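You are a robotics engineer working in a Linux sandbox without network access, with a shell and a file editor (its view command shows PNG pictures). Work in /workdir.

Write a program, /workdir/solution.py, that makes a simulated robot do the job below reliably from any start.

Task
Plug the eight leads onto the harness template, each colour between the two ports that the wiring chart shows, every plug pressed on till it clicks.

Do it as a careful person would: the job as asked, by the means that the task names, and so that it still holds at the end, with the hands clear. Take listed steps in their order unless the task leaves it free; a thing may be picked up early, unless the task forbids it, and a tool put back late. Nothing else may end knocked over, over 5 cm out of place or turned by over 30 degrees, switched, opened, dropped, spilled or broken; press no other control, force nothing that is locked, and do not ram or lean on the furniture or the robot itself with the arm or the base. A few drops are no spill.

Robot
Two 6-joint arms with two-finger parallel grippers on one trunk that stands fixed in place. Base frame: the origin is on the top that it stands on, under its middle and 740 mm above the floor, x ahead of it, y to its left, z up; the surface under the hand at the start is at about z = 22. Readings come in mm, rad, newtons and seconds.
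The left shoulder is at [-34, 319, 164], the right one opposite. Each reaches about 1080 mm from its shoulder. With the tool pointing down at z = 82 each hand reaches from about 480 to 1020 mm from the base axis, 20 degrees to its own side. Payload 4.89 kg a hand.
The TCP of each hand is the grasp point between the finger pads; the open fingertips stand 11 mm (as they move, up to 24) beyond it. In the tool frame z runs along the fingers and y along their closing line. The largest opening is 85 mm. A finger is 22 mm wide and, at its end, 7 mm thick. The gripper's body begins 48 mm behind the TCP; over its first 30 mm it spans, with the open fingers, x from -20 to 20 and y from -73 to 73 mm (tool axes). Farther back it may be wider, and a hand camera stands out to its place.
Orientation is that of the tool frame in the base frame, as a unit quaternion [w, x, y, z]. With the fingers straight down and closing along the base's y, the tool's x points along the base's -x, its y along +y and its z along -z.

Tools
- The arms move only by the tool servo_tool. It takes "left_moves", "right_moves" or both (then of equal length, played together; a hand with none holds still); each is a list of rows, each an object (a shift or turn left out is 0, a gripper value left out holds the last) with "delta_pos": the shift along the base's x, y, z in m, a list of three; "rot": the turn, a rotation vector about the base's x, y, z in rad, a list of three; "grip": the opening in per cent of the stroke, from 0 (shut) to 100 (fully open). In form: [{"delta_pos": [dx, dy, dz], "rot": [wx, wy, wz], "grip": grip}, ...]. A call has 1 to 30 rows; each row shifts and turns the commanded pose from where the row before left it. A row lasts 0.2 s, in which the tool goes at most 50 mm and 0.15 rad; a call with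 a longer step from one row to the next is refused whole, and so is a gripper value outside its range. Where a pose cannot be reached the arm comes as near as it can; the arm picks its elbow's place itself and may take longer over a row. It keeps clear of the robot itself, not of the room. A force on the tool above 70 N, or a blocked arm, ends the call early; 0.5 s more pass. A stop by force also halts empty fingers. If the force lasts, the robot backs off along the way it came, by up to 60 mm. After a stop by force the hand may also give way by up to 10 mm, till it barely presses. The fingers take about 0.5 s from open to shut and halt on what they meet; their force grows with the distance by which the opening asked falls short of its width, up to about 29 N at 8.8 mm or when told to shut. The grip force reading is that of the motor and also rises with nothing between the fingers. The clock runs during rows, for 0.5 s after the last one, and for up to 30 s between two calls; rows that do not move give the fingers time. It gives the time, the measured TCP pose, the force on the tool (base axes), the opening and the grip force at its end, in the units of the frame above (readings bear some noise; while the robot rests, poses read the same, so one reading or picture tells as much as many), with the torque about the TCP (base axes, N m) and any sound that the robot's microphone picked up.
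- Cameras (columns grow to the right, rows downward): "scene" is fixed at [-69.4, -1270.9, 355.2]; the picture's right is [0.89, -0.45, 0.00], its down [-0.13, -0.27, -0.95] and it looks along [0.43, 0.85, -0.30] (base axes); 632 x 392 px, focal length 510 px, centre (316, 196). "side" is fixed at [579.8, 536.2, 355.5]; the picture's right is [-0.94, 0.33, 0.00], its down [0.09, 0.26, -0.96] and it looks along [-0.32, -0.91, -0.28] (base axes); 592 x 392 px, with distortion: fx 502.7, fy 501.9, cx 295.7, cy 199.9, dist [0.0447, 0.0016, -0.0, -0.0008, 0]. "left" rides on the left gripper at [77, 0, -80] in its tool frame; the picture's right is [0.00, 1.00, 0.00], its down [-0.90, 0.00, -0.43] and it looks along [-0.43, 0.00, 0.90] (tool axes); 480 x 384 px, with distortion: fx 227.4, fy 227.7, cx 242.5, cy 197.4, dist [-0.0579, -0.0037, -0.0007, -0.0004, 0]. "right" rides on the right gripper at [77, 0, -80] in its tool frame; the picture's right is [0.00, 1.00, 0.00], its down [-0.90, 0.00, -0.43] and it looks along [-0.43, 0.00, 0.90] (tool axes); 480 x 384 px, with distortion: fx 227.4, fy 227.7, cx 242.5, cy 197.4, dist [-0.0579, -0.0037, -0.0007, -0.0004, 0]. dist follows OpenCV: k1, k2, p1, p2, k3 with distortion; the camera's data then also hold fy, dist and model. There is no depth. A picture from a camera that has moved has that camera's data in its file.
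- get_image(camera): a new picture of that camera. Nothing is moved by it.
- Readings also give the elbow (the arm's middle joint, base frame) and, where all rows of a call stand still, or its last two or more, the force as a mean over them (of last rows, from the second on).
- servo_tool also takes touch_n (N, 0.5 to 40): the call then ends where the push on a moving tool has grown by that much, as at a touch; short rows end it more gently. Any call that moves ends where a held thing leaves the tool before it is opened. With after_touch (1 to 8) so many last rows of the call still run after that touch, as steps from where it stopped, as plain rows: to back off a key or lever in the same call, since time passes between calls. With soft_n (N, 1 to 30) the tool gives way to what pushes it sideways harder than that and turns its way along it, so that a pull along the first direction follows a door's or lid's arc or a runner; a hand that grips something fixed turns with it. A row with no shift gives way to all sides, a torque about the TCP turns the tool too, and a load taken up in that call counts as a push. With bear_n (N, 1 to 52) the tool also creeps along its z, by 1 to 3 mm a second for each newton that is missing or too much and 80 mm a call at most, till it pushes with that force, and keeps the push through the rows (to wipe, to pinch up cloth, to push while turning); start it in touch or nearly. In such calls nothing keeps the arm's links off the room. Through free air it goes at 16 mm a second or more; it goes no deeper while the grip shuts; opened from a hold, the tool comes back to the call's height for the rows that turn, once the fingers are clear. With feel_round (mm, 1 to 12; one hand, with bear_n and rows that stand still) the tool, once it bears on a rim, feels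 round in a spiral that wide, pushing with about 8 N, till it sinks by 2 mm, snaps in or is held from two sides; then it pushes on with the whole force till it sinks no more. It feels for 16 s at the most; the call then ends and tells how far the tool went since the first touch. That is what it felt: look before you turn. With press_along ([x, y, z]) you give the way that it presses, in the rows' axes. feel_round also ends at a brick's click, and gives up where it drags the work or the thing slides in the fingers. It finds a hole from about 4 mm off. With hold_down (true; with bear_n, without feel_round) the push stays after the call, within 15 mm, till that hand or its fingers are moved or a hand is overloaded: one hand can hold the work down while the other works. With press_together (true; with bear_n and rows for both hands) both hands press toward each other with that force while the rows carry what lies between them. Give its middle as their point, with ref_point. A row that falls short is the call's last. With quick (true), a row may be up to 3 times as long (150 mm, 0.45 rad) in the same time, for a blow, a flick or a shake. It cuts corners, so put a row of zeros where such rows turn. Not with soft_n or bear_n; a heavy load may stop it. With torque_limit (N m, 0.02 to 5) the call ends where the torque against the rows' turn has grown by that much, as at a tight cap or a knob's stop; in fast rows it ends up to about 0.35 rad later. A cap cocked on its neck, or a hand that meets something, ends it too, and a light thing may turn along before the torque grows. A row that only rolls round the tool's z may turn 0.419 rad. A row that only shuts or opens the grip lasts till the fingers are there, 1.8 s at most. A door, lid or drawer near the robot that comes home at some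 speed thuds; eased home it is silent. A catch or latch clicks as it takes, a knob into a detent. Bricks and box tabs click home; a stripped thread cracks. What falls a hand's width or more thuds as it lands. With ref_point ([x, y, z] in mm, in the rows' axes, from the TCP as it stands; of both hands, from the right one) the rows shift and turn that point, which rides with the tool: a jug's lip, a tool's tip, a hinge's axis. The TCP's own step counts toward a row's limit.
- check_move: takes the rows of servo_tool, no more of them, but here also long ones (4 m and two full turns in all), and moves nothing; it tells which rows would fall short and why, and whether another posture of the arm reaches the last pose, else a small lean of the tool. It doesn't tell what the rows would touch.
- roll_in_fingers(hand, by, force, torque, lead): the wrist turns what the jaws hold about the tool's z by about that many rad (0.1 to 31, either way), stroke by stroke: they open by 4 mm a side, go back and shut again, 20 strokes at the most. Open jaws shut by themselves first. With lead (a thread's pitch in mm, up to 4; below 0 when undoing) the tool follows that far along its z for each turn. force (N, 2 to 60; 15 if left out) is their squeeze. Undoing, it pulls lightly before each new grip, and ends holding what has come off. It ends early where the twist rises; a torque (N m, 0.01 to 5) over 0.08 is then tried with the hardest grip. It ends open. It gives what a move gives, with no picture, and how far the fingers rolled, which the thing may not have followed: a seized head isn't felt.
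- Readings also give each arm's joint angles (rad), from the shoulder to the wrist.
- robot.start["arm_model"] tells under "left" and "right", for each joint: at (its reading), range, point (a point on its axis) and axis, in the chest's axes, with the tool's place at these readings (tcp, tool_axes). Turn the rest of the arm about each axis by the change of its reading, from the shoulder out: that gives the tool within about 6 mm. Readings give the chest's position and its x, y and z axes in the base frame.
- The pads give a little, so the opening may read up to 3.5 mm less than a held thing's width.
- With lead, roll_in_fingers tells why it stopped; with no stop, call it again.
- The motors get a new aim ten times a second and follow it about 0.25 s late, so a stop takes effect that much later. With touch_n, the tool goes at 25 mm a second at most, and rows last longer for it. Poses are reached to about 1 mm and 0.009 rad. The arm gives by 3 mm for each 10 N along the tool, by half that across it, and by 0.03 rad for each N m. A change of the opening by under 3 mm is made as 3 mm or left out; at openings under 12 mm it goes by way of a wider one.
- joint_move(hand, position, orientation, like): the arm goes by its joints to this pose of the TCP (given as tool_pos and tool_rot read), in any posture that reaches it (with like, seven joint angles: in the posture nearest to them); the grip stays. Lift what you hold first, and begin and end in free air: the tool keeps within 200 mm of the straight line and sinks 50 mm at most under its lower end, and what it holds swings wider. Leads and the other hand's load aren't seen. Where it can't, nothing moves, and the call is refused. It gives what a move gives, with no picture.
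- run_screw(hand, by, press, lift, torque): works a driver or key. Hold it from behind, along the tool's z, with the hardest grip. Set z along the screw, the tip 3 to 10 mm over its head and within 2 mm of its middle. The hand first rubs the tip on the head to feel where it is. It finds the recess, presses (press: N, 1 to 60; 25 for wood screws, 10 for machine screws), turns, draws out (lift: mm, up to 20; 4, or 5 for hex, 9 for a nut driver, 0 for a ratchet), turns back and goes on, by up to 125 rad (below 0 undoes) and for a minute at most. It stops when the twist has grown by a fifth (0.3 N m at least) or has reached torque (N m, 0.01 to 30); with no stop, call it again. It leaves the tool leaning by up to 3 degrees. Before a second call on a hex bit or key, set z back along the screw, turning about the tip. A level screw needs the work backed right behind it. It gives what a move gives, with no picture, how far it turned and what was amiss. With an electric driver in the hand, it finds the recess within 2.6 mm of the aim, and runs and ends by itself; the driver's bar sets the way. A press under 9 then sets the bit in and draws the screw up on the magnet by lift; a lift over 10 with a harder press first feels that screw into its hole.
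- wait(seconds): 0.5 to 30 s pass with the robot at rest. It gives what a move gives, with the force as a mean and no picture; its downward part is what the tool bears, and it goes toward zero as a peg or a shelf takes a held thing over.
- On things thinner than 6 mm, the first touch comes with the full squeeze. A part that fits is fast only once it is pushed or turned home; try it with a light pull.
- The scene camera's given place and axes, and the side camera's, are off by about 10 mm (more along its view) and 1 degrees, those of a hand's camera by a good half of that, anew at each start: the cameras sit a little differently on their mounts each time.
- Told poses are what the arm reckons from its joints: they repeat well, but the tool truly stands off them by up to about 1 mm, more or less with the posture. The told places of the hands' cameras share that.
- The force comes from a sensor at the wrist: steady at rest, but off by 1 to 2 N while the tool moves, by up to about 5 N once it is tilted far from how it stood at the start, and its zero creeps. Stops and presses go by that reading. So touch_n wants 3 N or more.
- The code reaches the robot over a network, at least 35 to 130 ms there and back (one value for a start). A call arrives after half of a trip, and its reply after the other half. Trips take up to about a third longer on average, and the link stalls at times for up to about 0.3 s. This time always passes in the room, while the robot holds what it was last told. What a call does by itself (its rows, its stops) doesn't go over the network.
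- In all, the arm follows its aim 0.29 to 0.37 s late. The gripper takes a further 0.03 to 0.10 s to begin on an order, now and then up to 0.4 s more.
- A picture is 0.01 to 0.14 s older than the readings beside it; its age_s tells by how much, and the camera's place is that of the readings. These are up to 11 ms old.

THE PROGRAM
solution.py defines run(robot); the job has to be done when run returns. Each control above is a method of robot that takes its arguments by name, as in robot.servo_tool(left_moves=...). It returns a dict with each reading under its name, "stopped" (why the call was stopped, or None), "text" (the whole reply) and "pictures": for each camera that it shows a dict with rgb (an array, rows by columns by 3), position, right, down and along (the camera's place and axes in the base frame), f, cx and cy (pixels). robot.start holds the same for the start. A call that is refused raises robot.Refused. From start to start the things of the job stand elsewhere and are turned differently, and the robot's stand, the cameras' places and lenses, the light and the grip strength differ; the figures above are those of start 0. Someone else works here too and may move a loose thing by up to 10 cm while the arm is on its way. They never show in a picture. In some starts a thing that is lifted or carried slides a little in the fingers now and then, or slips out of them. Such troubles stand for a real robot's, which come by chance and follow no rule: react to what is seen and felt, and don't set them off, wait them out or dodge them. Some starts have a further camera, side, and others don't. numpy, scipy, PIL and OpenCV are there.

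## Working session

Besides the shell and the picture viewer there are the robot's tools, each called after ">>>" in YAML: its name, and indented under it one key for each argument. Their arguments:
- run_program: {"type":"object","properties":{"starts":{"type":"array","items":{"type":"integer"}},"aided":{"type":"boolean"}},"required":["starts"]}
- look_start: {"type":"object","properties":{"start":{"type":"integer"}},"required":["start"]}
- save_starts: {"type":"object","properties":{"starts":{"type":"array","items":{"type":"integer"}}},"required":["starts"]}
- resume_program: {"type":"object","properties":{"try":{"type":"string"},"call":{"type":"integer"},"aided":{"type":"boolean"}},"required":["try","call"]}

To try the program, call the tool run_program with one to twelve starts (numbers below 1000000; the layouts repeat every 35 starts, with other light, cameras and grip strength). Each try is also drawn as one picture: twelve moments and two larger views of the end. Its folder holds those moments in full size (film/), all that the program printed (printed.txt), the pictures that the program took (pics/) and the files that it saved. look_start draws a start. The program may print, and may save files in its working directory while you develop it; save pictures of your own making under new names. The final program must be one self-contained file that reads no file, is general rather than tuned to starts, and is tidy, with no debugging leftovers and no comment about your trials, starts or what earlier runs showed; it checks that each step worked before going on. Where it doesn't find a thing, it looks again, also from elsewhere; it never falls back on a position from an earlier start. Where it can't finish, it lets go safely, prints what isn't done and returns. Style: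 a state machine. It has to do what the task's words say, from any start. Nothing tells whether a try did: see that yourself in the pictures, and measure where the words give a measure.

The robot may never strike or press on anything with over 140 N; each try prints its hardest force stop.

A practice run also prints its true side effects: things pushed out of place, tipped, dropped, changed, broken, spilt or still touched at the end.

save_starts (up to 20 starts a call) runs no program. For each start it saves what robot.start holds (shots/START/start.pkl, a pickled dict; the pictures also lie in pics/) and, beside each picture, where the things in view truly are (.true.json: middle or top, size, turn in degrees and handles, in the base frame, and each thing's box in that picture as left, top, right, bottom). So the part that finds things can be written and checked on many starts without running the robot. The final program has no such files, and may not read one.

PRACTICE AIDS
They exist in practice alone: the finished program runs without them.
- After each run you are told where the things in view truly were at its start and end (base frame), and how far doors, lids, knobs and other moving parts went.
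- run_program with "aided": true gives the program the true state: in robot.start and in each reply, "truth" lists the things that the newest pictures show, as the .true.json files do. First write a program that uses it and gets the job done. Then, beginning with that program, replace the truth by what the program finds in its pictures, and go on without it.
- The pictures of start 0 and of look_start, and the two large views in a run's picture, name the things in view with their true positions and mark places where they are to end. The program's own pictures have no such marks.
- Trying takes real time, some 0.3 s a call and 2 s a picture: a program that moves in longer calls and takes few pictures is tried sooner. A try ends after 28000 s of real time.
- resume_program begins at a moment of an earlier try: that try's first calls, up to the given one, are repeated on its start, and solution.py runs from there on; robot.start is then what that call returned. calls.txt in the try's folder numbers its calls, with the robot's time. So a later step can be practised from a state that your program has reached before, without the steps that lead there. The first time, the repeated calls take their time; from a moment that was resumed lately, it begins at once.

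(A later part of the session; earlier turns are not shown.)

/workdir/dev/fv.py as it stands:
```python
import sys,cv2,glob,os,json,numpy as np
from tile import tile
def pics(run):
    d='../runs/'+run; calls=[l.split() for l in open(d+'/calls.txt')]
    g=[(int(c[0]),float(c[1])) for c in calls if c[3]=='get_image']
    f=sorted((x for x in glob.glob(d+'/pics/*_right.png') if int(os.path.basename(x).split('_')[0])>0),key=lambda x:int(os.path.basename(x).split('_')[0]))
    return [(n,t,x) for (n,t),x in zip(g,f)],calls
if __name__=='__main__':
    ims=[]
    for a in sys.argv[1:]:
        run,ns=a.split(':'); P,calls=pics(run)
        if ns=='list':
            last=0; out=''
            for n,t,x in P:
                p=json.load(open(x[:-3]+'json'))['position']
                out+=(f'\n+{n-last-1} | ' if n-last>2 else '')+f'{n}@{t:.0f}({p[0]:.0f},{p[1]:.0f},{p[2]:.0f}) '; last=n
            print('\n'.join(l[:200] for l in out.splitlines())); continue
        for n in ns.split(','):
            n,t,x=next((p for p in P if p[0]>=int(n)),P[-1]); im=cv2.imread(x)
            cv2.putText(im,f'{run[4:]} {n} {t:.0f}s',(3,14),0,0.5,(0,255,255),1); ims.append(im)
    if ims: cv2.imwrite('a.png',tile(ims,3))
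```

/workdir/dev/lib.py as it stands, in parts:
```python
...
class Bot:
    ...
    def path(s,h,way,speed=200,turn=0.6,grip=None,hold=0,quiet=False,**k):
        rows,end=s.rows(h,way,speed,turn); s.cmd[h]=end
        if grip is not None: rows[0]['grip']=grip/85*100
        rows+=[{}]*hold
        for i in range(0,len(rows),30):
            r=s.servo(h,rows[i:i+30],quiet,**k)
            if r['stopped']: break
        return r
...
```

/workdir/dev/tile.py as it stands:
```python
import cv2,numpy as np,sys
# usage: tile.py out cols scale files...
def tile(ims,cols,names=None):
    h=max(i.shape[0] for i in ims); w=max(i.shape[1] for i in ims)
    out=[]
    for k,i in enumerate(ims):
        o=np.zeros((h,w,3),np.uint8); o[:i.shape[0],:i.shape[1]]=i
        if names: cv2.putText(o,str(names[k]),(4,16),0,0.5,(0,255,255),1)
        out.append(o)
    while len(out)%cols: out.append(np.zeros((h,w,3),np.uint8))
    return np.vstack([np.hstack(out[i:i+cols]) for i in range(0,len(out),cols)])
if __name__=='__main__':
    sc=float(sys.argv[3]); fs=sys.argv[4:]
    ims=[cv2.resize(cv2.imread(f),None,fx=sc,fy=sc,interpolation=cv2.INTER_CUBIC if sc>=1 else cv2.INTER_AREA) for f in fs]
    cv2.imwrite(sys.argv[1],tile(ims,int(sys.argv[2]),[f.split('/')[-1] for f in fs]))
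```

>>> run_program:
  starts: [423,424,425,426,427,428,429,430,431,432,433,434]

```text
start 423: the program ran to its end; ended at 1276 s after 528 calls; force stops 0; side effects: none; picture: runs/043_start423/film.png
truly, at the start (base frame, mm): white lead middle [231.0, -96.0, 7.0]; white plug middle [172.0, -156.0, 10.0], turned 76.0 degrees; white plug middle [316.0, -87.0, 10.0], turned 155.0 degrees; yellow lead middle [276.0, -753.0, 9.0]; yellow plug middle [191.0, -810.0, 10.0], turned 80.0 degrees; yellow plug middle [338.0, -760.0, 8.0], turned -18.0 degrees; blue lead middle [257.0, -615.0, 4.0]; blue plug middle [123.0, -673.0, 10.0], turned 47.0 degrees; blue plug middle [403.0, -625.0, 10.0], turned 153.0 degrees; green lead middle [441.0, -647.0, 5.0]; green plug middle [325.0, -688.0, 10.0], turned 42.0 degrees; green plug middle [562.0, -663.0, 10.0], turned 150.0 degrees; purple lead middle [241.0, -88.0, 6.0]; purple plug middle [153.0, -87.0, 10.0], turned 38.0 degrees; purple plug middle [298.0, -156.0, 10.0], turned 92.0 degrees; orange lead middle [379.0, -705.0, 5.0]
truly, at the end (base frame, mm): white lead middle [413.0, -212.0, 30.0]; white plug middle [352.0, -226.0, 37.0], turned 75.0 degrees; white plug middle [432.0, -261.0, 37.0], turned 32.0 degrees; yellow lead middle [425.0, -297.0, 38.0]; yellow plug middle [353.0, -269.0, 37.0], turned 33.0 degrees; yellow plug middle [431.0, -383.0, 37.0], turned 41.0 degrees; blue lead middle [331.0, -428.0, 33.0]; blue plug middle [348.0, -314.0, 37.0], turned -152.0 degrees; blue plug middle [426.0, -507.0, 37.0], turned -176.0 degrees; green lead middle [261.0, -301.0, 37.0]; green plug middle [273.0, -231.0, 37.0], turned -142.0 degrees; green plug middle [348.0, -354.0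, 37.0], turned 162.0 degrees; purple lead middle [258.0, -311.0, 41.0]; purple plug middle [274.0, -268.0, 37.0], turned 116.0 degrees; purple plug middle [272.0, -379.0, 37.0], turned -179.0 degrees; orange lead middle [265.0, -416.0, 35.0]
All eight leads are plugged on.

start 424: the program ran to its end; ended at 1959 s after 960 calls; force stops 0; side effects: none; picture: runs/043_start424/film.png
truly, at the start (base frame, mm): white lead middle [329.0, -119.0, 6.0]; white plug middle [261.0, -170.0, 10.0], turned 67.0 degrees; white plug middle [414.0, -124.0, 10.0], turned 147.0 degrees; yellow lead middle [215.0, -734.0, 5.0]; yellow plug middle [116.0, -788.0, 10.0], turned 51.0 degrees; yellow plug middle [328.0, -729.0, 10.0], turned 161.0 degrees; blue lead middle [246.0, -574.0, 4.0]; blue plug middle [100.0, -537.0, 10.0], turned 20.0 degrees; blue plug middle [383.0, -607.0, 7.0], turned -113.0 degrees; green lead middle [418.0, -588.0, 5.0]; green plug middle [296.0, -578.0, 10.0], turned 18.0 degrees; green plug middle [522.0, -651.0, 10.0], turned 126.0 degrees; purple lead middle [380.0, 29.0, 6.0]; purple plug middle [291.0, 32.0, 10.0], turned 36.0 degrees; purple plug middle [435.0, -41.0, 10.0], turned 90.0 degrees; orange lead middle [308.0, -647.0, 5.0]
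truly, at the end (base frame, mm): white lead middle [358.0, -210.0, 29.0]; white plug middle [381.0, -261.0, 37.0], turned 48.0 degrees; white plug middle [302.0, -226.0, 38.0], turned 74.0 degrees; yellow lead middle [372.0, -299.0, 41.0]; yellow plug middle [382.0, -384.0, 38.0], turned 28.0 degrees; yellow plug middle [302.0, -268.0, 37.0], turned 59.0 degrees; blue lead middle [287.0, -431.0, 41.0]; blue plug middle [298.0, -314.0, 37.0], turned -151.0 degrees; blue plug middle [376.0, -507.0, 37.0], turned -173.0 degrees; green lead middle [309.0, -262.0, 41.0]; green plug middle [303.0, -353.0, 37.0], turned 38.0 degrees; green plug middle [228.0, -228.0, 37.0], turned 24.0 degrees; purple lead middle [194.0, -314.0, 41.0]; purple plug middle [222.0, -379.0, 37.0], turned -176.0 degrees; purple plug middle [222.0, -270.0, 37.0], turned 159.0 degrees; orange lead middle [241.0, -410.0, 29.0]
All eight leads are plugged on.

start 425: the program ran to its end; ended at 3184 s after 1604 calls; force stops 0; side effects: none; picture: runs/043_start425/film.png
truly, at the start (base frame, mm): white lead middle [235.0, -77.0, 6.0]; white plug middle [175.0, -137.0, 10.0], turned 76.0 degrees; white plug middle [320.0, -68.0, 10.0], turned 156.0 degrees; yellow lead middle [285.0, -767.0, 5.0]; yellow plug middle [168.0, -781.0, 10.0], turned 26.0 degrees; yellow plug middle [381.0, -778.0, 7.0], turned 85.0 degrees; blue lead middle [322.0, -648.0, 10.0]; blue plug middle [168.0, -653.0, 10.0], turned 16.0 degrees; blue plug middle [443.0, -659.0, 8.0], turned 37.0 degrees; green lead middle [409.0, -658.0, 5.0]; green plug middle [293.0, -695.0, 10.0], turned 40.0 degrees; green plug middle [530.0, -678.0, 10.0], turned 148.0 degrees; purple lead middle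 [287.0, 40.0, 6.0]; purple plug middle [216.0, -13.0, 10.0], turned 75.0 degrees; purple plug middle [373.0, 21.0, 10.0], turned 129.0 degrees; orange lead middle [270.0, -641.0, 5.0]
truly, at the end (base frame, mm): white lead middle [363.0, -244.0, 45.0]; white plug middle [352.0, -227.0, 38.0], turned 53.0 degrees; white plug middle [425.0, -262.0, 38.0], turned 165.0 degrees; yellow lead middle [422.0, -299.0, 35.0]; yellow plug middle [352.0, -268.0, 38.0], turned 61.0 degrees; yellow plug middle [431.0, -384.0, 38.0], turned 30.0 degrees; blue lead middle [409.0, -368.0, 46.0]; blue plug middle [352.0, -310.0, 38.0], turned 64.0 degrees; blue plug middle [431.0, -505.0, 37.0], turned 53.0 degrees; green lead middle [337.0, -245.0, 43.0]; green plug middle [352.0, -353.0, 38.0], turned 73.0 degrees; green plug middle [277.0, -226.0, 38.0], turned 55.0 degrees; purple lead middle [224.0, -326.0, 45.0]; purple plug middle [199.0, -314.0, 11.0], turned -127.0 degrees; purple plug middle [274.0, -376.0, 38.0], turned 102.0 degrees; orange lead middle [293.0, -119.0, 14.0]
Not done: the orange plug at volume out, the orange plug at preamp in, the purple plug at volume t.

start 426: the program ran to its end; ended at 1681 s after 737 calls; force stops 0; side effects: none; picture: runs/043_start426/film.png
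truly, at the start (base frame, mm): white lead middle [208.0, -166.0, 6.0]; white plug middle [143.0, -220.0, 10.0], turned 70.0 degrees; white plug middle [293.0, -165.0, 10.0], turned 150.0 degrees; yellow lead middle [283.0, -786.0, 6.0]; yellow plug middle [169.0, -782.0, 10.0], turned 24.0 degrees; yellow plug middle [365.0, -790.0, 8.0], turned -31.0 degrees; blue lead middle [324.0, -554.0, 4.0]; blue plug middle [179.0, -570.0, 10.0], turned 30.0 degrees; blue plug middle [460.0, -607.0, 10.0], turned 136.0 degrees; green lead middle [227.0, -690.0, 5.0]; green plug middle [116.0, -743.0, 10.0], turned 51.0 degrees; green plug middle [346.0, -683.0, 10.0], turned 159.0 degrees; purple lead middle [404.0, 9.0, 7.0]; purple plug middle [317.0, 24.0, 10.0], turned 29.0 degrees; purple plug middle [450.0, -67.0, 10.0], turned 82.0 degrees; orange lead middle [277.0, -651.0, 5.0]
truly, at the end (base frame, mm): white lead middle [411.0, -209.0, 30.0]; white plug middle [352.0, -226.0, 37.0], turned 76.0 degrees; white plug middle [431.0, -261.0, 37.0], turned 44.0 degrees; yellow lead middle [424.0, -317.0, 37.0]; yellow plug middle [353.0, -269.0, 37.0], turned 34.0 degrees; yellow plug middle [432.0, -384.0, 37.0], turned 30.0 degrees; blue lead middle [345.0, -444.0, 36.0]; blue plug middle [426.0, -508.0, 37.0], turned -159.0 degrees; blue plug middle [349.0, -315.0, 37.0], turned -147.0 degrees; green lead middle [361.0, -267.0, 36.0]; green plug middle [277.0, -227.0, 37.0], turned 38.0 degrees; green plug middle [353.0, -353.0, 37.0], turned 37.0 degrees; purple lead middle [241.0, -302.0, 40.0]; purple plug middle [272.0, -378.0, 37.0], turned 153.0 degrees; purple plug middle [273.0, -269.0, 37.0], turned 144.0 degrees; orange lead middle [268.0, -373.0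, 38.0]
All eight leads are plugged on.

start 427: the program ran to its end; ended at 1967 s after 852 calls; force stops 0; side effects: none; picture: runs/043_start427/film.png
truly, at the start (base frame, mm): white lead middle [240.0, -91.0, 6.0]; white plug middle [156.0, -82.0, 10.0], turned 24.0 degrees; white plug middle [300.0, -151.0, 10.0], turned 104.0 degrees; yellow lead middle [316.0, -765.0, 5.0]; yellow plug middle [204.0, -780.0, 10.0], turned 29.0 degrees; yellow plug middle [423.0, -801.0, 10.0], turned 139.0 degrees; blue lead middle [296.0, -538.0, 4.0]; blue plug middle [152.0, -561.0, 10.0], turned 32.0 degrees; blue plug middle [435.0, -584.0, 10.0], turned 138.0 degrees; green lead middle [431.0, -703.0, 5.0]; green plug middle [310.0, -685.0, 10.0], turned 14.0 degrees; green plug middle [531.0, -773.0, 10.0], turned 122.0 degrees; purple lead middle [366.0, 54.0, 6.0]; purple plug middle [286.0, 16.0, 10.0], turned 64.0 degrees; purple plug middle [447.0, 19.0, 10.0], turned 116.0 degrees; orange lead middle [341.0, -643.0, 5.0]
truly, at the end (base frame, mm): white lead middle [412.0, -207.0, 31.0]; white plug middle [352.0, -226.0, 38.0], turned 75.0 degrees; white plug middle [431.0, -261.0, 37.0], turned 45.0 degrees; yellow lead middle [350.0, -323.0, 37.0]; yellow plug middle [426.0, -384.0, 37.0], turned 167.0 degrees; yellow plug middle [348.0, -272.0, 37.0], turned -154.0 degrees; blue lead middle [351.0, -394.0, 40.0]; blue plug middle [427.0, -505.0, 37.0], turned 142.0 degrees; blue plug middle [348.0, -314.0, 38.0], turned -153.0 degrees; green lead middle [358.0, -266.0, 31.0]; green plug middle [353.0, -353.0, 37.0], turned 40.0 degrees; green plug middle [277.0, -227.0, 37.0], turned 35.0 degrees; purple lead middle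 [232.0, -308.0, 37.0]; purple plug middle [272.0, -378.0, 37.0], turned 157.0 degrees; purple plug middle [272.0, -271.0, 37.0], turned 174.0 degrees; orange lead middle [265.0, -413.0, 35.0]
All eight leads are plugged on.

start 428: the program ran to its end; ended at 1262 s after 497 calls; force stops 0; side effects: none; picture: runs/043_start428/film.png
truly, at the start (base frame, mm): white lead middle [206.0, -158.0, 14.0]; white plug middle [124.0, -188.0, 10.0], turned 52.0 degrees; white plug middle [284.0, -183.0, 10.0], turned 132.0 degrees; yellow lead middle [233.0, -755.0, 7.0]; yellow plug middle [119.0, -780.0, 10.0], turned 27.0 degrees; yellow plug middle [330.0, -775.0, 7.0], turned 102.0 degrees; blue lead middle [255.0, -576.0, 4.0]; blue plug middle [114.0, -616.0, 10.0], turned 39.0 degrees; blue plug middle [398.0, -604.0, 10.0], turned 145.0 degrees; green lead middle [264.0, -721.0, 5.0]; green plug middle [161.0, -787.0, 10.0], turned 55.0 degrees; green plug middle [386.0, -709.0, 10.0], turned 163.0 degrees; purple lead middle [356.0, 29.0, 6.0]; purple plug middle [271.0, 3.0, 10.0], turned 55.0 degrees; purple plug middle [431.0, -19.0, 10.0], turned 109.0 degrees; orange lead middle [313.0, -707.0, 5.0]
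truly, at the end (base frame, mm): white lead middle [364.0, -210.0, 34.0]; white plug middle [302.0, -226.0, 37.0], turned 75.0 degrees; white plug middle [381.0, -261.0, 37.0], turned 46.0 degrees; yellow lead middle [305.0, -317.0, 46.0]; yellow plug middle [298.0, -270.0, 38.0], turned 154.0 degrees; yellow plug middle [376.0, -385.0, 37.0], turned 169.0 degrees; blue lead middle [397.0, -386.0, 36.0]; blue plug middle [304.0, -312.0, 37.0], turned 21.0 degrees; blue plug middle [381.0, -506.0, 37.0], turned 38.0 degrees; green lead middle [210.0, -299.0, 36.0]; green plug middle [223.0, -231.0, 37.0], turned -143.0 degrees; green plug middle [298.0, -354.0, 38.0], turned 162.0 degrees; purple lead middle [191.0, -321.0, 37.0]; purple plug middle [222.0, -380.0, 37.0], turned -162.0 degrees; purple plug middle [222.0, -270.0, 37.0], turned 160.0 degrees; orange lead middle [294.0, -356.0, 42.0]
All eight leads are plugged on.

start 429: the program ran to its end; ended at 1719 s after 739 calls; force stops 0; side effects: none; picture: runs/043_start429/film.png
truly, at the start (base frame, mm): white lead middle [223.0, -91.0, 6.0]; white plug middle [151.0, -136.0, 10.0], turned 63.0 degrees; white plug middle [307.0, -101.0, 10.0], turned 143.0 degrees; yellow lead middle [269.0, -699.0, 5.0]; yellow plug middle [161.0, -668.0, 10.0], turned 6.0 degrees; yellow plug middle [353.0, -775.0, 10.0], turned 116.0 degrees; blue lead middle [323.0, -541.0, 4.0]; blue plug middle [177.0, -557.0, 10.0], turned 29.0 degrees; blue plug middle [459.0, -594.0, 10.0], turned 135.0 degrees; green lead middle [294.0, -694.0, 6.0]; green plug middle [179.0, -737.0, 10.0], turned 43.0 degrees; green plug middle [415.0, -707.0, 10.0], turned 151.0 degrees; purple lead middle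 [432.0, -35.0, 6.0]; purple plug middle [340.0, -3.0, 10.0], turned 30.0 degrees; purple plug middle [501.0, -88.0, 7.0], turned 71.0 degrees; orange lead middle [459.0, -680.0, 5.0]
truly, at the end (base frame, mm): white lead middle [388.0, -240.0, 39.0]; white plug middle [351.0, -226.0, 37.0], turned 79.0 degrees; white plug middle [428.0, -266.0, 38.0], turned -107.0 degrees; yellow lead middle [432.0, -301.0, 43.0]; yellow plug middle [353.0, -270.0, 37.0], turned 33.0 degrees; yellow plug middle [431.0, -384.0, 37.0], turned 27.0 degrees; blue lead middle [339.0, -444.0, 41.0]; blue plug middle [426.0, -508.0, 37.0], turned -155.0 degrees; blue plug middle [349.0, -315.0, 37.0], turned -140.0 degrees; green lead middle [361.0, -261.0, 37.0]; green plug middle [353.0, -353.0, 37.0], turned 38.0 degrees; green plug middle [278.0, -227.0, 38.0], turned 31.0 degrees; purple lead middle [239.0, -305.0, 32.0]; purple plug middle [272.0, -270.0, 37.0], turned 162.0 degrees; purple plug middle [272.0, -378.0, 37.0], turned 152.0 degrees; orange lead middle [261.0, -378.0, 32.0]
All eight leads are plugged on.

start 430: the program ran to its end; ended at 2452 s after 1186 calls; force stops 1, the hardest at 70 N; side effects: none; picture: runs/043_start430/film.png
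truly, at the start (base frame, mm): white lead middle [229.0, -139.0, 6.0]; white plug middle [145.0, -150.0, 10.0], turned 38.0 degrees; white plug middle [301.0, -184.0, 10.0], turned 118.0 degrees; yellow lead middle [282.0, -776.0, 7.0]; yellow plug middle [169.0, -779.0, 10.0], turned 40.0 degrees; yellow plug middle [363.0, -785.0, 8.0], turned -37.0 degrees; blue lead middle [298.0, -570.0, 4.0]; blue plug middle [161.0, -622.0, 10.0], turned 44.0 degrees; blue plug middle [443.0, -587.0, 10.0], turned 150.0 degrees; green lead middle [326.0, -739.0, 5.0]; green plug middle [204.0, -730.0, 10.0], turned 18.0 degrees; green plug middle [431.0, -803.0, 10.0], turned 126.0 degrees; purple lead middle [359.0, -33.0, 6.0]; purple plug middle [310.0, -107.0, 10.0], turned 95.0 degrees; purple plug middle [447.0, -21.0, 10.0], turned 149.0 degrees; orange lead middle [448.0, -654.0, 5.0]
truly, at the end (base frame, mm): white lead middle [401.0, -151.0, 19.0]; white plug middle [352.0, -226.0, 38.0], turned 70.0 degrees; white plug middle [439.0, -72.0, 7.0], turned -99.0 degrees; yellow lead middle [354.0, -316.0, 46.0]; yellow plug middle [349.0, -269.0, 38.0], turned 131.0 degrees; yellow plug middle [426.0, -385.0, 37.0], turned 173.0 degrees; blue lead middle [448.0, -409.0, 44.0]; blue plug middle [432.0, -506.0, 37.0], turned 13.0 degrees; blue plug middle [354.0, -314.0, 37.0], turned -24.0 degrees; green lead middle [261.0, -301.0, 39.0]; green plug middle [273.0, -231.0, 37.0], turned -144.0 degrees; green plug middle [348.0, -354.0, 37.0], turned 161.0 degrees; purple lead middle [249.0, -295.0, 32.0]; purple plug middle [274.0, -268.0, 37.0], turned 112.0 degrees; purple plug middle [273.0, -377.0, 37.0], turned 126.0 degrees; orange lead middle [268.0,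 -413.0, 32.0]
Not done: the white plug at neck.

start 431: the program ran to its end; ended at 1415 s after 613 calls; force stops 0; side effects: none; picture: runs/043_start431/film.png
truly, at the start (base frame, mm): white lead middle [255.0, -82.0, 6.0]; white plug middle [178.0, -119.0, 10.0], turned 57.0 degrees; white plug middle [338.0, -101.0, 10.0], turned 136.0 degrees; yellow lead middle [263.0, -788.0, 4.0]; yellow plug middle [169.0, -779.0, 10.0], turned 50.0 degrees; yellow plug middle [364.0, -774.0, 8.0], turned -159.0 degrees; blue lead middle [282.0, -605.0, 4.0]; blue plug middle [144.0, -654.0, 10.0], turned 43.0 degrees; blue plug middle [427.0, -625.0, 10.0], turned 149.0 degrees; green lead middle [259.0, -725.0, 5.0]; green plug middle [166.0, -730.0, 9.0], turned 162.0 degrees; green plug middle [386.0, -738.0, 10.0], turned 159.0 degrees; purple lead middle [376.0, 16.0, 5.0]; purple plug middle [285.0, 0.0, 8.0], turned 68.0 degrees; purple plug middle [465.0, -18.0, 10.0], turned 110.0 degrees; orange lead middle [279.0, -695.0, 4.0]
truly, at the end (base frame, mm): white lead middle [401.0, -209.0, 37.0]; white plug middle [431.0, -261.0, 37.0], turned 48.0 degrees; white plug middle [351.0, -226.0, 37.0], turned 96.0 degrees; yellow lead middle [424.0, -299.0, 35.0]; yellow plug middle [354.0, -269.0, 38.0], turned 35.0 degrees; yellow plug middle [432.0, -384.0, 37.0], turned 29.0 degrees; blue lead middle [450.0, -400.0, 43.0]; blue plug middle [431.0, -506.0, 38.0], turned 24.0 degrees; blue plug middle [354.0, -313.0, 37.0], turned -8.0 degrees; green lead middle [356.0, -254.0, 42.0]; green plug middle [353.0, -353.0, 37.0], turned 38.0 degrees; green plug middle [278.0, -227.0, 38.0], turned 26.0 degrees; purple lead middle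 [245.0, -301.0, 50.0]; purple plug middle [272.0, -378.0, 37.0], turned 157.0 degrees; purple plug middle [273.0, -269.0, 37.0], turned 131.0 degrees; orange lead middle [359.0, -355.0, 39.0]
All eight leads are plugged on.

start 432: the program ran to its end; ended at 1896 s after 833 calls; force stops 0; side effects: none; picture: runs/043_start432/film.png
truly, at the start (base frame, mm): white lead middle [217.0, -178.0, 6.0]; white plug middle [145.0, -223.0, 10.0], turned 63.0 degrees; yellow lead middle [437.0, -756.0, 5.0]; yellow plug middle [325.0, -746.0, 10.0], turned 17.0 degrees; yellow plug middle [533.0, -814.0, 10.0], turned 127.0 degrees; blue lead middle [348.0, -621.0, 21.0]; blue plug middle [479.0, -589.0, 7.0], turned -152.0 degrees; blue plug middle [265.0, -593.0, 7.0], turned 56.0 degrees; green lead middle [351.0, -727.0, 5.0]; green plug middle [230.0, -746.0, 10.0], turned 31.0 degrees; green plug middle [467.0, -766.0, 10.0], turned 139.0 degrees; purple lead middle [392.0, -71.0, 6.0]; purple plug middle [310.0, -106.0, 10.0], turned 61.0 degrees; purple plug middle [471.0, -110.0, 10.0], turned 115.0 degrees; orange lead middle [276.0, -648.0, 5.0]; orange plug middle [175.0, -726.0, 10.0], turned 61.0 degrees
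truly, at the end (base frame, mm): white lead middle [400.0, -212.0, 39.0]; white plug middle [350.0, -226.0, 37.0], turned 120.0 degrees; white plug middle [431.0, -261.0, 37.0], turned 45.0 degrees; yellow lead middle [433.0, -301.0, 44.0]; yellow plug middle [353.0, -269.0, 37.0], turned 32.0 degrees; yellow plug middle [432.0, -384.0, 37.0], turned 27.0 degrees; blue lead middle [430.0, -384.0, 42.0]; blue plug middle [354.0, -313.0, 37.0], turned 7.0 degrees; blue plug middle [432.0, -506.0, 37.0], turned 26.0 degrees; green lead middle [362.0, -261.0, 37.0]; green plug middle [278.0, -228.0, 37.0], turned 25.0 degrees; green plug middle [353.0, -353.0, 37.0], turned 38.0 degrees; purple lead middle [264.0, -317.0, 35.0]; purple plug middle [272.0, -270.0, 37.0], turned 156.0 degrees; purple plug middle [272.0, -379.0, 37.0], turned -177.0 degrees; orange lead middle [366.0, -357.0, 41.0]
All eight leads are plugged on.

start 433: the program ran to its end; ended at 1407 s after 582 calls; force stops 0; side effects: none; picture: runs/043_start433/film.png
truly, at the start (base frame, mm): white lead middle [412.0, -76.0, 6.0]; white plug middle [330.0, -97.0, 10.0], turned 45.0 degrees; white plug middle [489.0, -112.0, 10.0], turned 125.0 degrees; yellow lead middle [396.0, -756.0, 6.0]; yellow plug middle [283.0, -757.0, 10.0], turned 22.0 degrees; yellow plug middle [498.0, -805.0, 10.0], turned 132.0 degrees; blue lead middle [420.0, -610.0, 4.0]; blue plug middle [274.0, -623.0, 10.0], turned 29.0 degrees; blue plug middle [555.0, -665.0, 10.0], turned 135.0 degrees; green lead middle [343.0, -745.0, 5.0]; green plug middle [220.0, -747.0, 10.0], turned 24.0 degrees; green plug middle [453.0, -798.0, 10.0], turned 132.0 degrees; purple lead middle [326.0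, 39.0, 6.0]; purple plug middle [238.0, 30.0, 10.0], turned 44.0 degrees; purple plug middle [391.0, -22.0, 10.0], turned 98.0 degrees; orange lead middle [341.0, -569.0, 5.0]
truly, at the end (base frame, mm): white lead middle [410.0, -214.0, 32.0]; white plug middle [431.0, -261.0, 37.0], turned 36.0 degrees; white plug middle [352.0, -226.0, 37.0], turned 76.0 degrees; yellow lead middle [422.0, -299.0, 35.0]; yellow plug middle [432.0, -384.0, 37.0], turned 27.0 degrees; yellow plug middle [353.0, -269.0, 37.0], turned 33.0 degrees; blue lead middle [450.0, -393.0, 39.0]; blue plug middle [432.0, -506.0, 37.0], turned 27.0 degrees; blue plug middle [354.0, -313.0, 37.0], turned 7.0 degrees; green lead middle [356.0, -259.0, 40.0]; green plug middle [353.0, -353.0, 37.0], turned 38.0 degrees; green plug middle [277.0, -227.0, 37.0], turned 37.0 degrees; purple lead middle [301.0, -309.0, 44.0]; purple plug middle [278.0, -379.0, 37.0], turned -1.0 degrees; purple plug middle [277.0, -269.0, 37.0], turned 54.0 degrees; orange lead middle [266.0, -413.0, 43.0]
All eight leads are plugged on.

start 434: the program ran to its end; ended at 1449 s after 641 calls; force stops 0; side effects: none; picture: runs/043_start434/film.png
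truly, at the start (base frame, mm): white lead middle [195.0, -68.0, 6.0]; white plug middle [132.0, -125.0, 10.0], turned 70.0 degrees; white plug middle [279.0, -65.0, 10.0], turned 151.0 degrees; yellow lead middle [231.0, -812.0, 4.0]; yellow plug middle [118.0, -793.0, 8.0], turned -7.0 degrees; yellow plug middle [312.0, -789.0, 8.0], turned -80.0 degrees; blue lead middle [351.0, -573.0, 4.0]; blue plug middle [205.0, -581.0, 10.0], turned 26.0 degrees; blue plug middle [485.0, -633.0, 10.0], turned 132.0 degrees; green lead middle [346.0, -726.0, 5.0]; green plug middle [225.0, -709.0, 10.0], turned 15.0 degrees; green plug middle [447.0, -795.0, 10.0], turned 123.0 degrees; purple lead middle [199.0, 47.0, 6.0]; purple plug middle [121.0, 5.0, 10.0], turned 66.0 degrees; purple plug middle [282.0, 14.0, 10.0], turned 120.0 degrees; orange lead middle [241.0, -673.0, 5.0]
truly, at the end (base frame, mm): white lead middle [359.0, -206.0, 31.0]; white plug middle [302.0, -226.0, 37.0], turned 74.0 degrees; white plug middle [381.0, -261.0, 38.0], turned 45.0 degrees; yellow lead middle [369.0, -296.0, 45.0]; yellow plug middle [382.0, -384.0, 37.0], turned 28.0 degrees; yellow plug middle [303.0, -268.0, 37.0], turned 59.0 degrees; blue lead middle [398.0, -388.0, 39.0]; blue plug middle [382.0, -506.0, 37.0], turned 27.0 degrees; blue plug middle [304.0, -313.0, 37.0], turned 8.0 degrees; green lead middle [305.0, -258.0, 40.0]; green plug middle [303.0, -353.0, 37.0], turned 37.0 degrees; green plug middle [227.0, -227.0, 37.0], turned 37.0 degrees; purple lead middle [270.0, -313.0, 36.0]; purple plug middle [228.0, -270.0, 37.0], turned 13.0 degrees; purple plug middle [228.0, -378.0, 37.0], turned 10.0 degrees; orange lead middle [239.0, -401.0, 28.0]
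All eight leads are plugged on.
```

```bash
cd /workdir; cmp solution.py dev/final_043.py && echo same; cd dev; export PYTHONPATH=$PYTHONPATH:.; for r in 425 430; do echo "== $r"; python fv.py 043_start$r:list | awk '{n=NF-2; printf "%s %s n=%d; ", $1,$3,n} END {print ""}'; done
```

```text
same
== 425
  n=-2; +2 3@6(324,-390,367) n=11; +15 61@122(240,-698,201) n=4; +16 84@168(248,-108,200) n=4; +14 105@224(456,-101,200) n=4; +21 133@298(276,-783,201) n=7; +15 161@373(439,-80,201) n=4; +5 173@392(435,-115,200) n=4; +5 185@412(435,-111,200) n=4; +5 197@432(433,-110,200) n=4; +13 217@470(460,-71,200) n=4; +15 239@511(434,-69,200) n=4; +15 261@556(249,-97,201) n=4; +19 287@614(332,-630,270) n=7; +15 315@702(498,-87,200) n=9; +2 370@784(417,-481,232) n=4; +3 380@796(417,-480,232) n=9; +11 430@876(440,-67,200) n=4; +16 453@926(226,-75,200) n=4; +18 478@992(413,-689,230) n=4; +15 500@1064(463,-111,200) n=4; +16 523@1116(344,-87,200) n=5; +14 546@1179(304,-663,200) n=4; +19 572@1230(434,-194,200) n=4; +10 589@1266(295,1,200) n=4; +26 622@1340(394,-132,201) n=4; +18 647@1396(440,-176,200) n=5; +11 667@1439(444,-176,208) n=5; +65 741@1576(418,-480,232) n=9; +17 787@1662(222,-271,199) n=9; +12 864@1772(210,-312,200) n=4; +7 878@1791(228,-331,201) n=4; +14 899@1833(210,-303,201) n=4; +14 920@1871(417,-480,232) n=7; +5 938@1901(224,-335,202) n=4; +8 953@1920(223,-335,200) n=4; +14 974@1961(198,-319,201) n=4; +14 995@2001(417,-479,233) n=7; +15 1023@2061(161,-293,200) n=4; +15 1045@2115(159,-291,200) n=4; +8 1060@2136(160,-288,200) n=4; +3 1070@2148(178,-298,200) n=4; +13 1090@2190(168,-331,200) n=4; +13 1110@2234(163,-284,200) n=4; +13 1130@2277(164,-306,200) n=4; +13 1150@2320(158,-290,200) n=4; +12 1169@2360(185,-301,200) n=4; +13 1189@2399(169,-340,200) n=4; +9 1205@2433(216,-376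,201) n=4; +11 1223@2471(418,-482,233) n=4; +6 1236@2501(417,-480,232) n=4; +5 1248@2520(417,-481,232) n=9; +6 1289@2584(418,-481,232) n=4; +11 1307@2622(417,-480,232) n=4; +6 1320@2645(417,-480,233) n=4; +10 1337@2675(417,-480,233) n=4; +6 1350@2708(418,-481,233) n=4; +6 1363@2736(418,-482,232) n=9; +5 1403@2791(417,-481,233) n=4; +11 1421@2828(417,-479,234) n=4; +12 1440@2874(191,-132,200) n=1; +2 1443@2882(418,-480,233) n=7; +16 1472@2930(257,-119,200) n=8; +11 1498@2990(317,-91,201) n=1; +2 1501@2997(417,-480,234) n=9; +2 1536@3044(617,-399,201) n=4; +12 1555@3108(338,-95,200) n=1; +2 1558@3117(415,-480,233) n=9; +5 1582@3151(307,-191,200) n=8; 
== 430
  n=-2; +2 3@4(320,-390,366) n=11; +14 62@117(443,-91,200) n=4; +16 85@157(417,-98,200) n=4; +17 109@204(286,-148,200) n=9; +8 144@255(369,-105,200) n=5; +17 170@301(442,-70,200) n=4; +16 193@349(418,-63,201) n=4; +18 218@393(422,-64,200) n=4; +14 239@431(446,-90,200) n=4; +15 261@472(429,-68,200) n=4; +15 283@512(425,-68,201) n=4; +15 305@552(425,-67,200) n=4; +15 327@592(424,-67,200) n=4; +15 349@633(431,-69,200) n=4; +15 371@673(425,-67,200) n=4; +15 393@713(434,-69,200) n=4; +14 414@751(430,-72,201) n=4; +15 436@792(434,-71,200) n=4; +15 458@832(425,-69,201) n=4; +15 480@872(427,-66,200) n=4; +15 502@912(432,-69,200) n=4; +15 524@952(425,-68,201) n=4; +15 546@992(427,-69,200) n=4; +15 568@1033(430,-68,200) n=4; +15 590@1074(284,-211,200) n=4; +16 613@1143(425,-681,200) n=4; +15 635@1186(396,-713,200) n=4; +19 661@1241(309,-72,201) n=4; +14 682@1301(357,-667,201) n=4; +18 707@1350(432,-684,230) n=4; +14 728@1415(239,-664,201) n=4; +17 752@1474(376,-66,200) n=4; +14 773@1532(177,-117,201) n=4; +15 795@1579(298,-74,201) n=4; +18 820@1639(326,-577,269) n=4; +15 842@1718(473,-750,200) n=4; +18 867@1786(313,-770,229) n=8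; +15 897@1864(204,-127,201) n=9; +2 934@1920(411,-479,232) n=4; +3 944@1932(412,-479,233) n=9; +14 985@2004(267,-140,200) n=8; +16 1016@2066(222,-74,201) n=4; +16 1039@2109(261,-56,200) n=9; +13 1079@2176(249,-119,201) n=4; +16 1102@2222(201,-115,200) n=8; +17 1134@2295(312,-769,230) n=4; +19 1160@2387(167,-56,200) n=4; 
```

View /workdir/runs/043_start430/film.png

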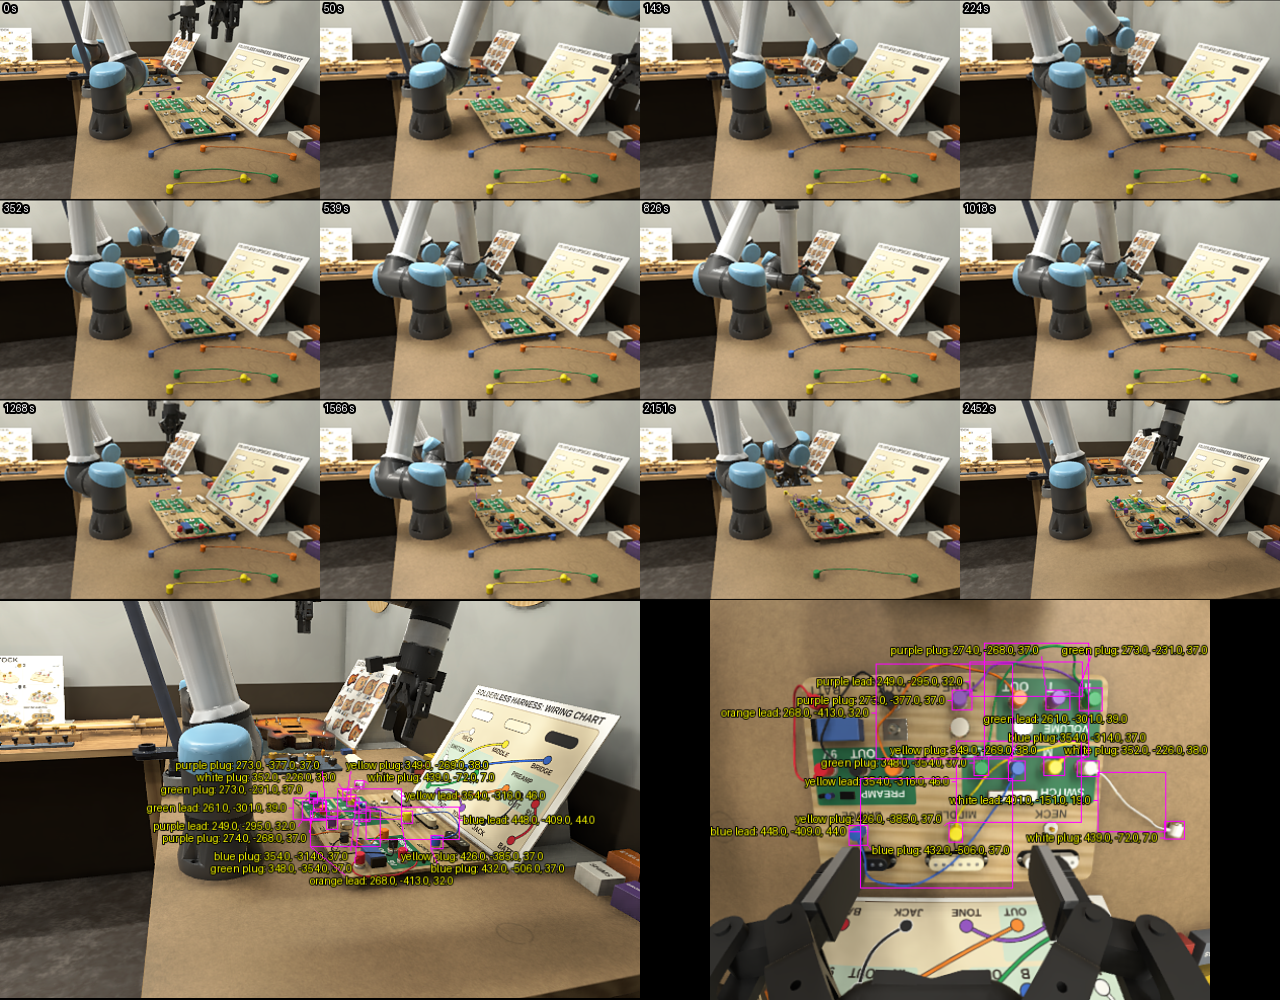

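View /workdir/runs/043_start425/film.png

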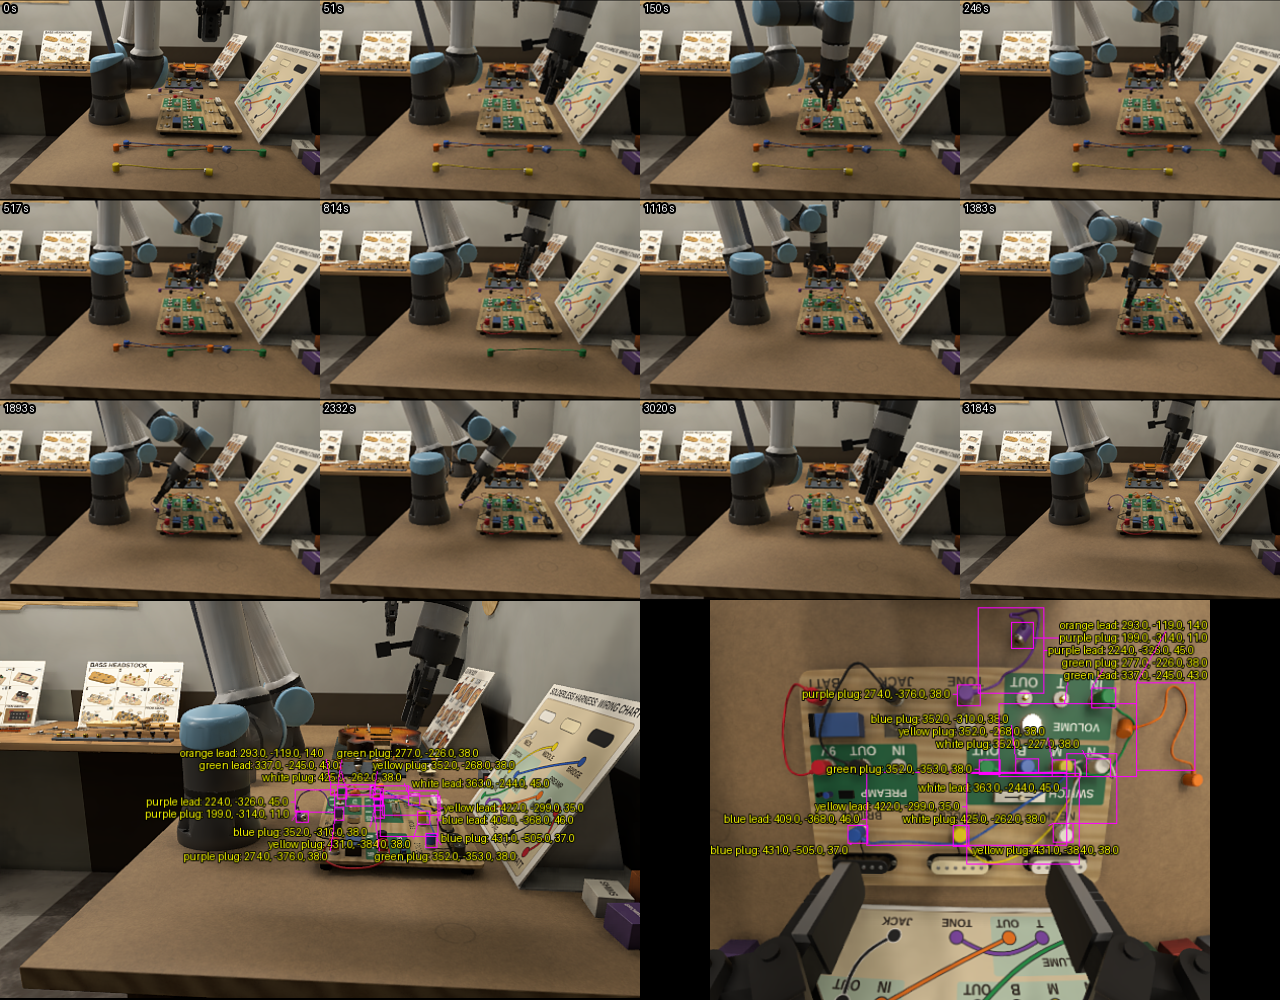

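```bash
cd /workdir; cmp solution.py dev/final_043.py && echo identical; python -m py_compile solution.py && echo compiles; wc -l solution.py
```

```text
identical
compiles
2313 solution.py
```

```bash
cd /workdir; python - <<'E'
import glob,os,time,collections
ds=[d for d in glob.glob('**/0[0-9][0-9]_start*',recursive=True) if os.path.isdir(d)]
runs=collections.defaultdict(list)
for d in ds: runs[os.path.basename(d)[:3]].append(d)
for r in sorted(runs)[-14:]:
    for d in sorted(runs[r]):
        fs=glob.glob(d+'/pics/*.png')
        if not fs: continue
        t=[os.path.getmtime(f) for f in fs]
        if len(runs[r])<=4 or r=='043':
            print(os.path.basename(d),len(runs[r]),'pics',len(fs),'span min %.1f'%((max(t)-min(t))/60),time.strftime('%H:%M',time.gmtime(min(t))),time.strftime('%H:%M',time.gmtime(max(t))))
E
```

```text
030_start76 3 pics 30 span min 0.0 00:00 00:00
030_start77 3 pics 25 span min 0.0 00:00 00:00
030_start79 3 pics 30 span min 0.0 00:00 00:00
031_start76 3 pics 32 span min 0.0 00:00 00:00
031_start77 3 pics 25 span min 0.0 00:00 00:00
031_start79 3 pics 32 span min 0.0 00:00 00:00
032_start76 3 pics 32 span min 0.0 00:00 00:00
032_start77 3 pics 38 span min 0.0 00:00 00:00
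032_start79 3 pics 32 span min 0.0 00:00 00:00
038_start24 1 pics 363 span min 0.0 00:00 00:00
039_start24 1 pics 39 span min 0.0 00:00 00:00
042_start399 1 pics 1 span min 0.0 00:00 00:00
043_start423 12 pics 120 span min 0.0 00:00 00:00
043_start424 12 pics 251 span min 0.0 00:00 00:00
043_start425 12 pics 437 span min 0.0 00:00 00:00
043_start426 12 pics 169 span min 0.0 00:00 00:00
043_start427 12 pics 172 span min 0.0 00:00 00:00
043_start428 12 pics 111 span min 0.0 00:00 00:00
043_start429 12 pics 161 span min 0.0 00:00 00:00
043_start430 12 pics 268 span min 0.0 00:00 00:00
043_start431 12 pics 128 span min 0.0 00:00 00:00
043_start432 12 pics 163 span min 0.0 00:00 00:00
043_start433 12 pics 115 span min 0.0 00:00 00:00
043_start434 12 pics 141 span min 0.0 00:00 00:00
```

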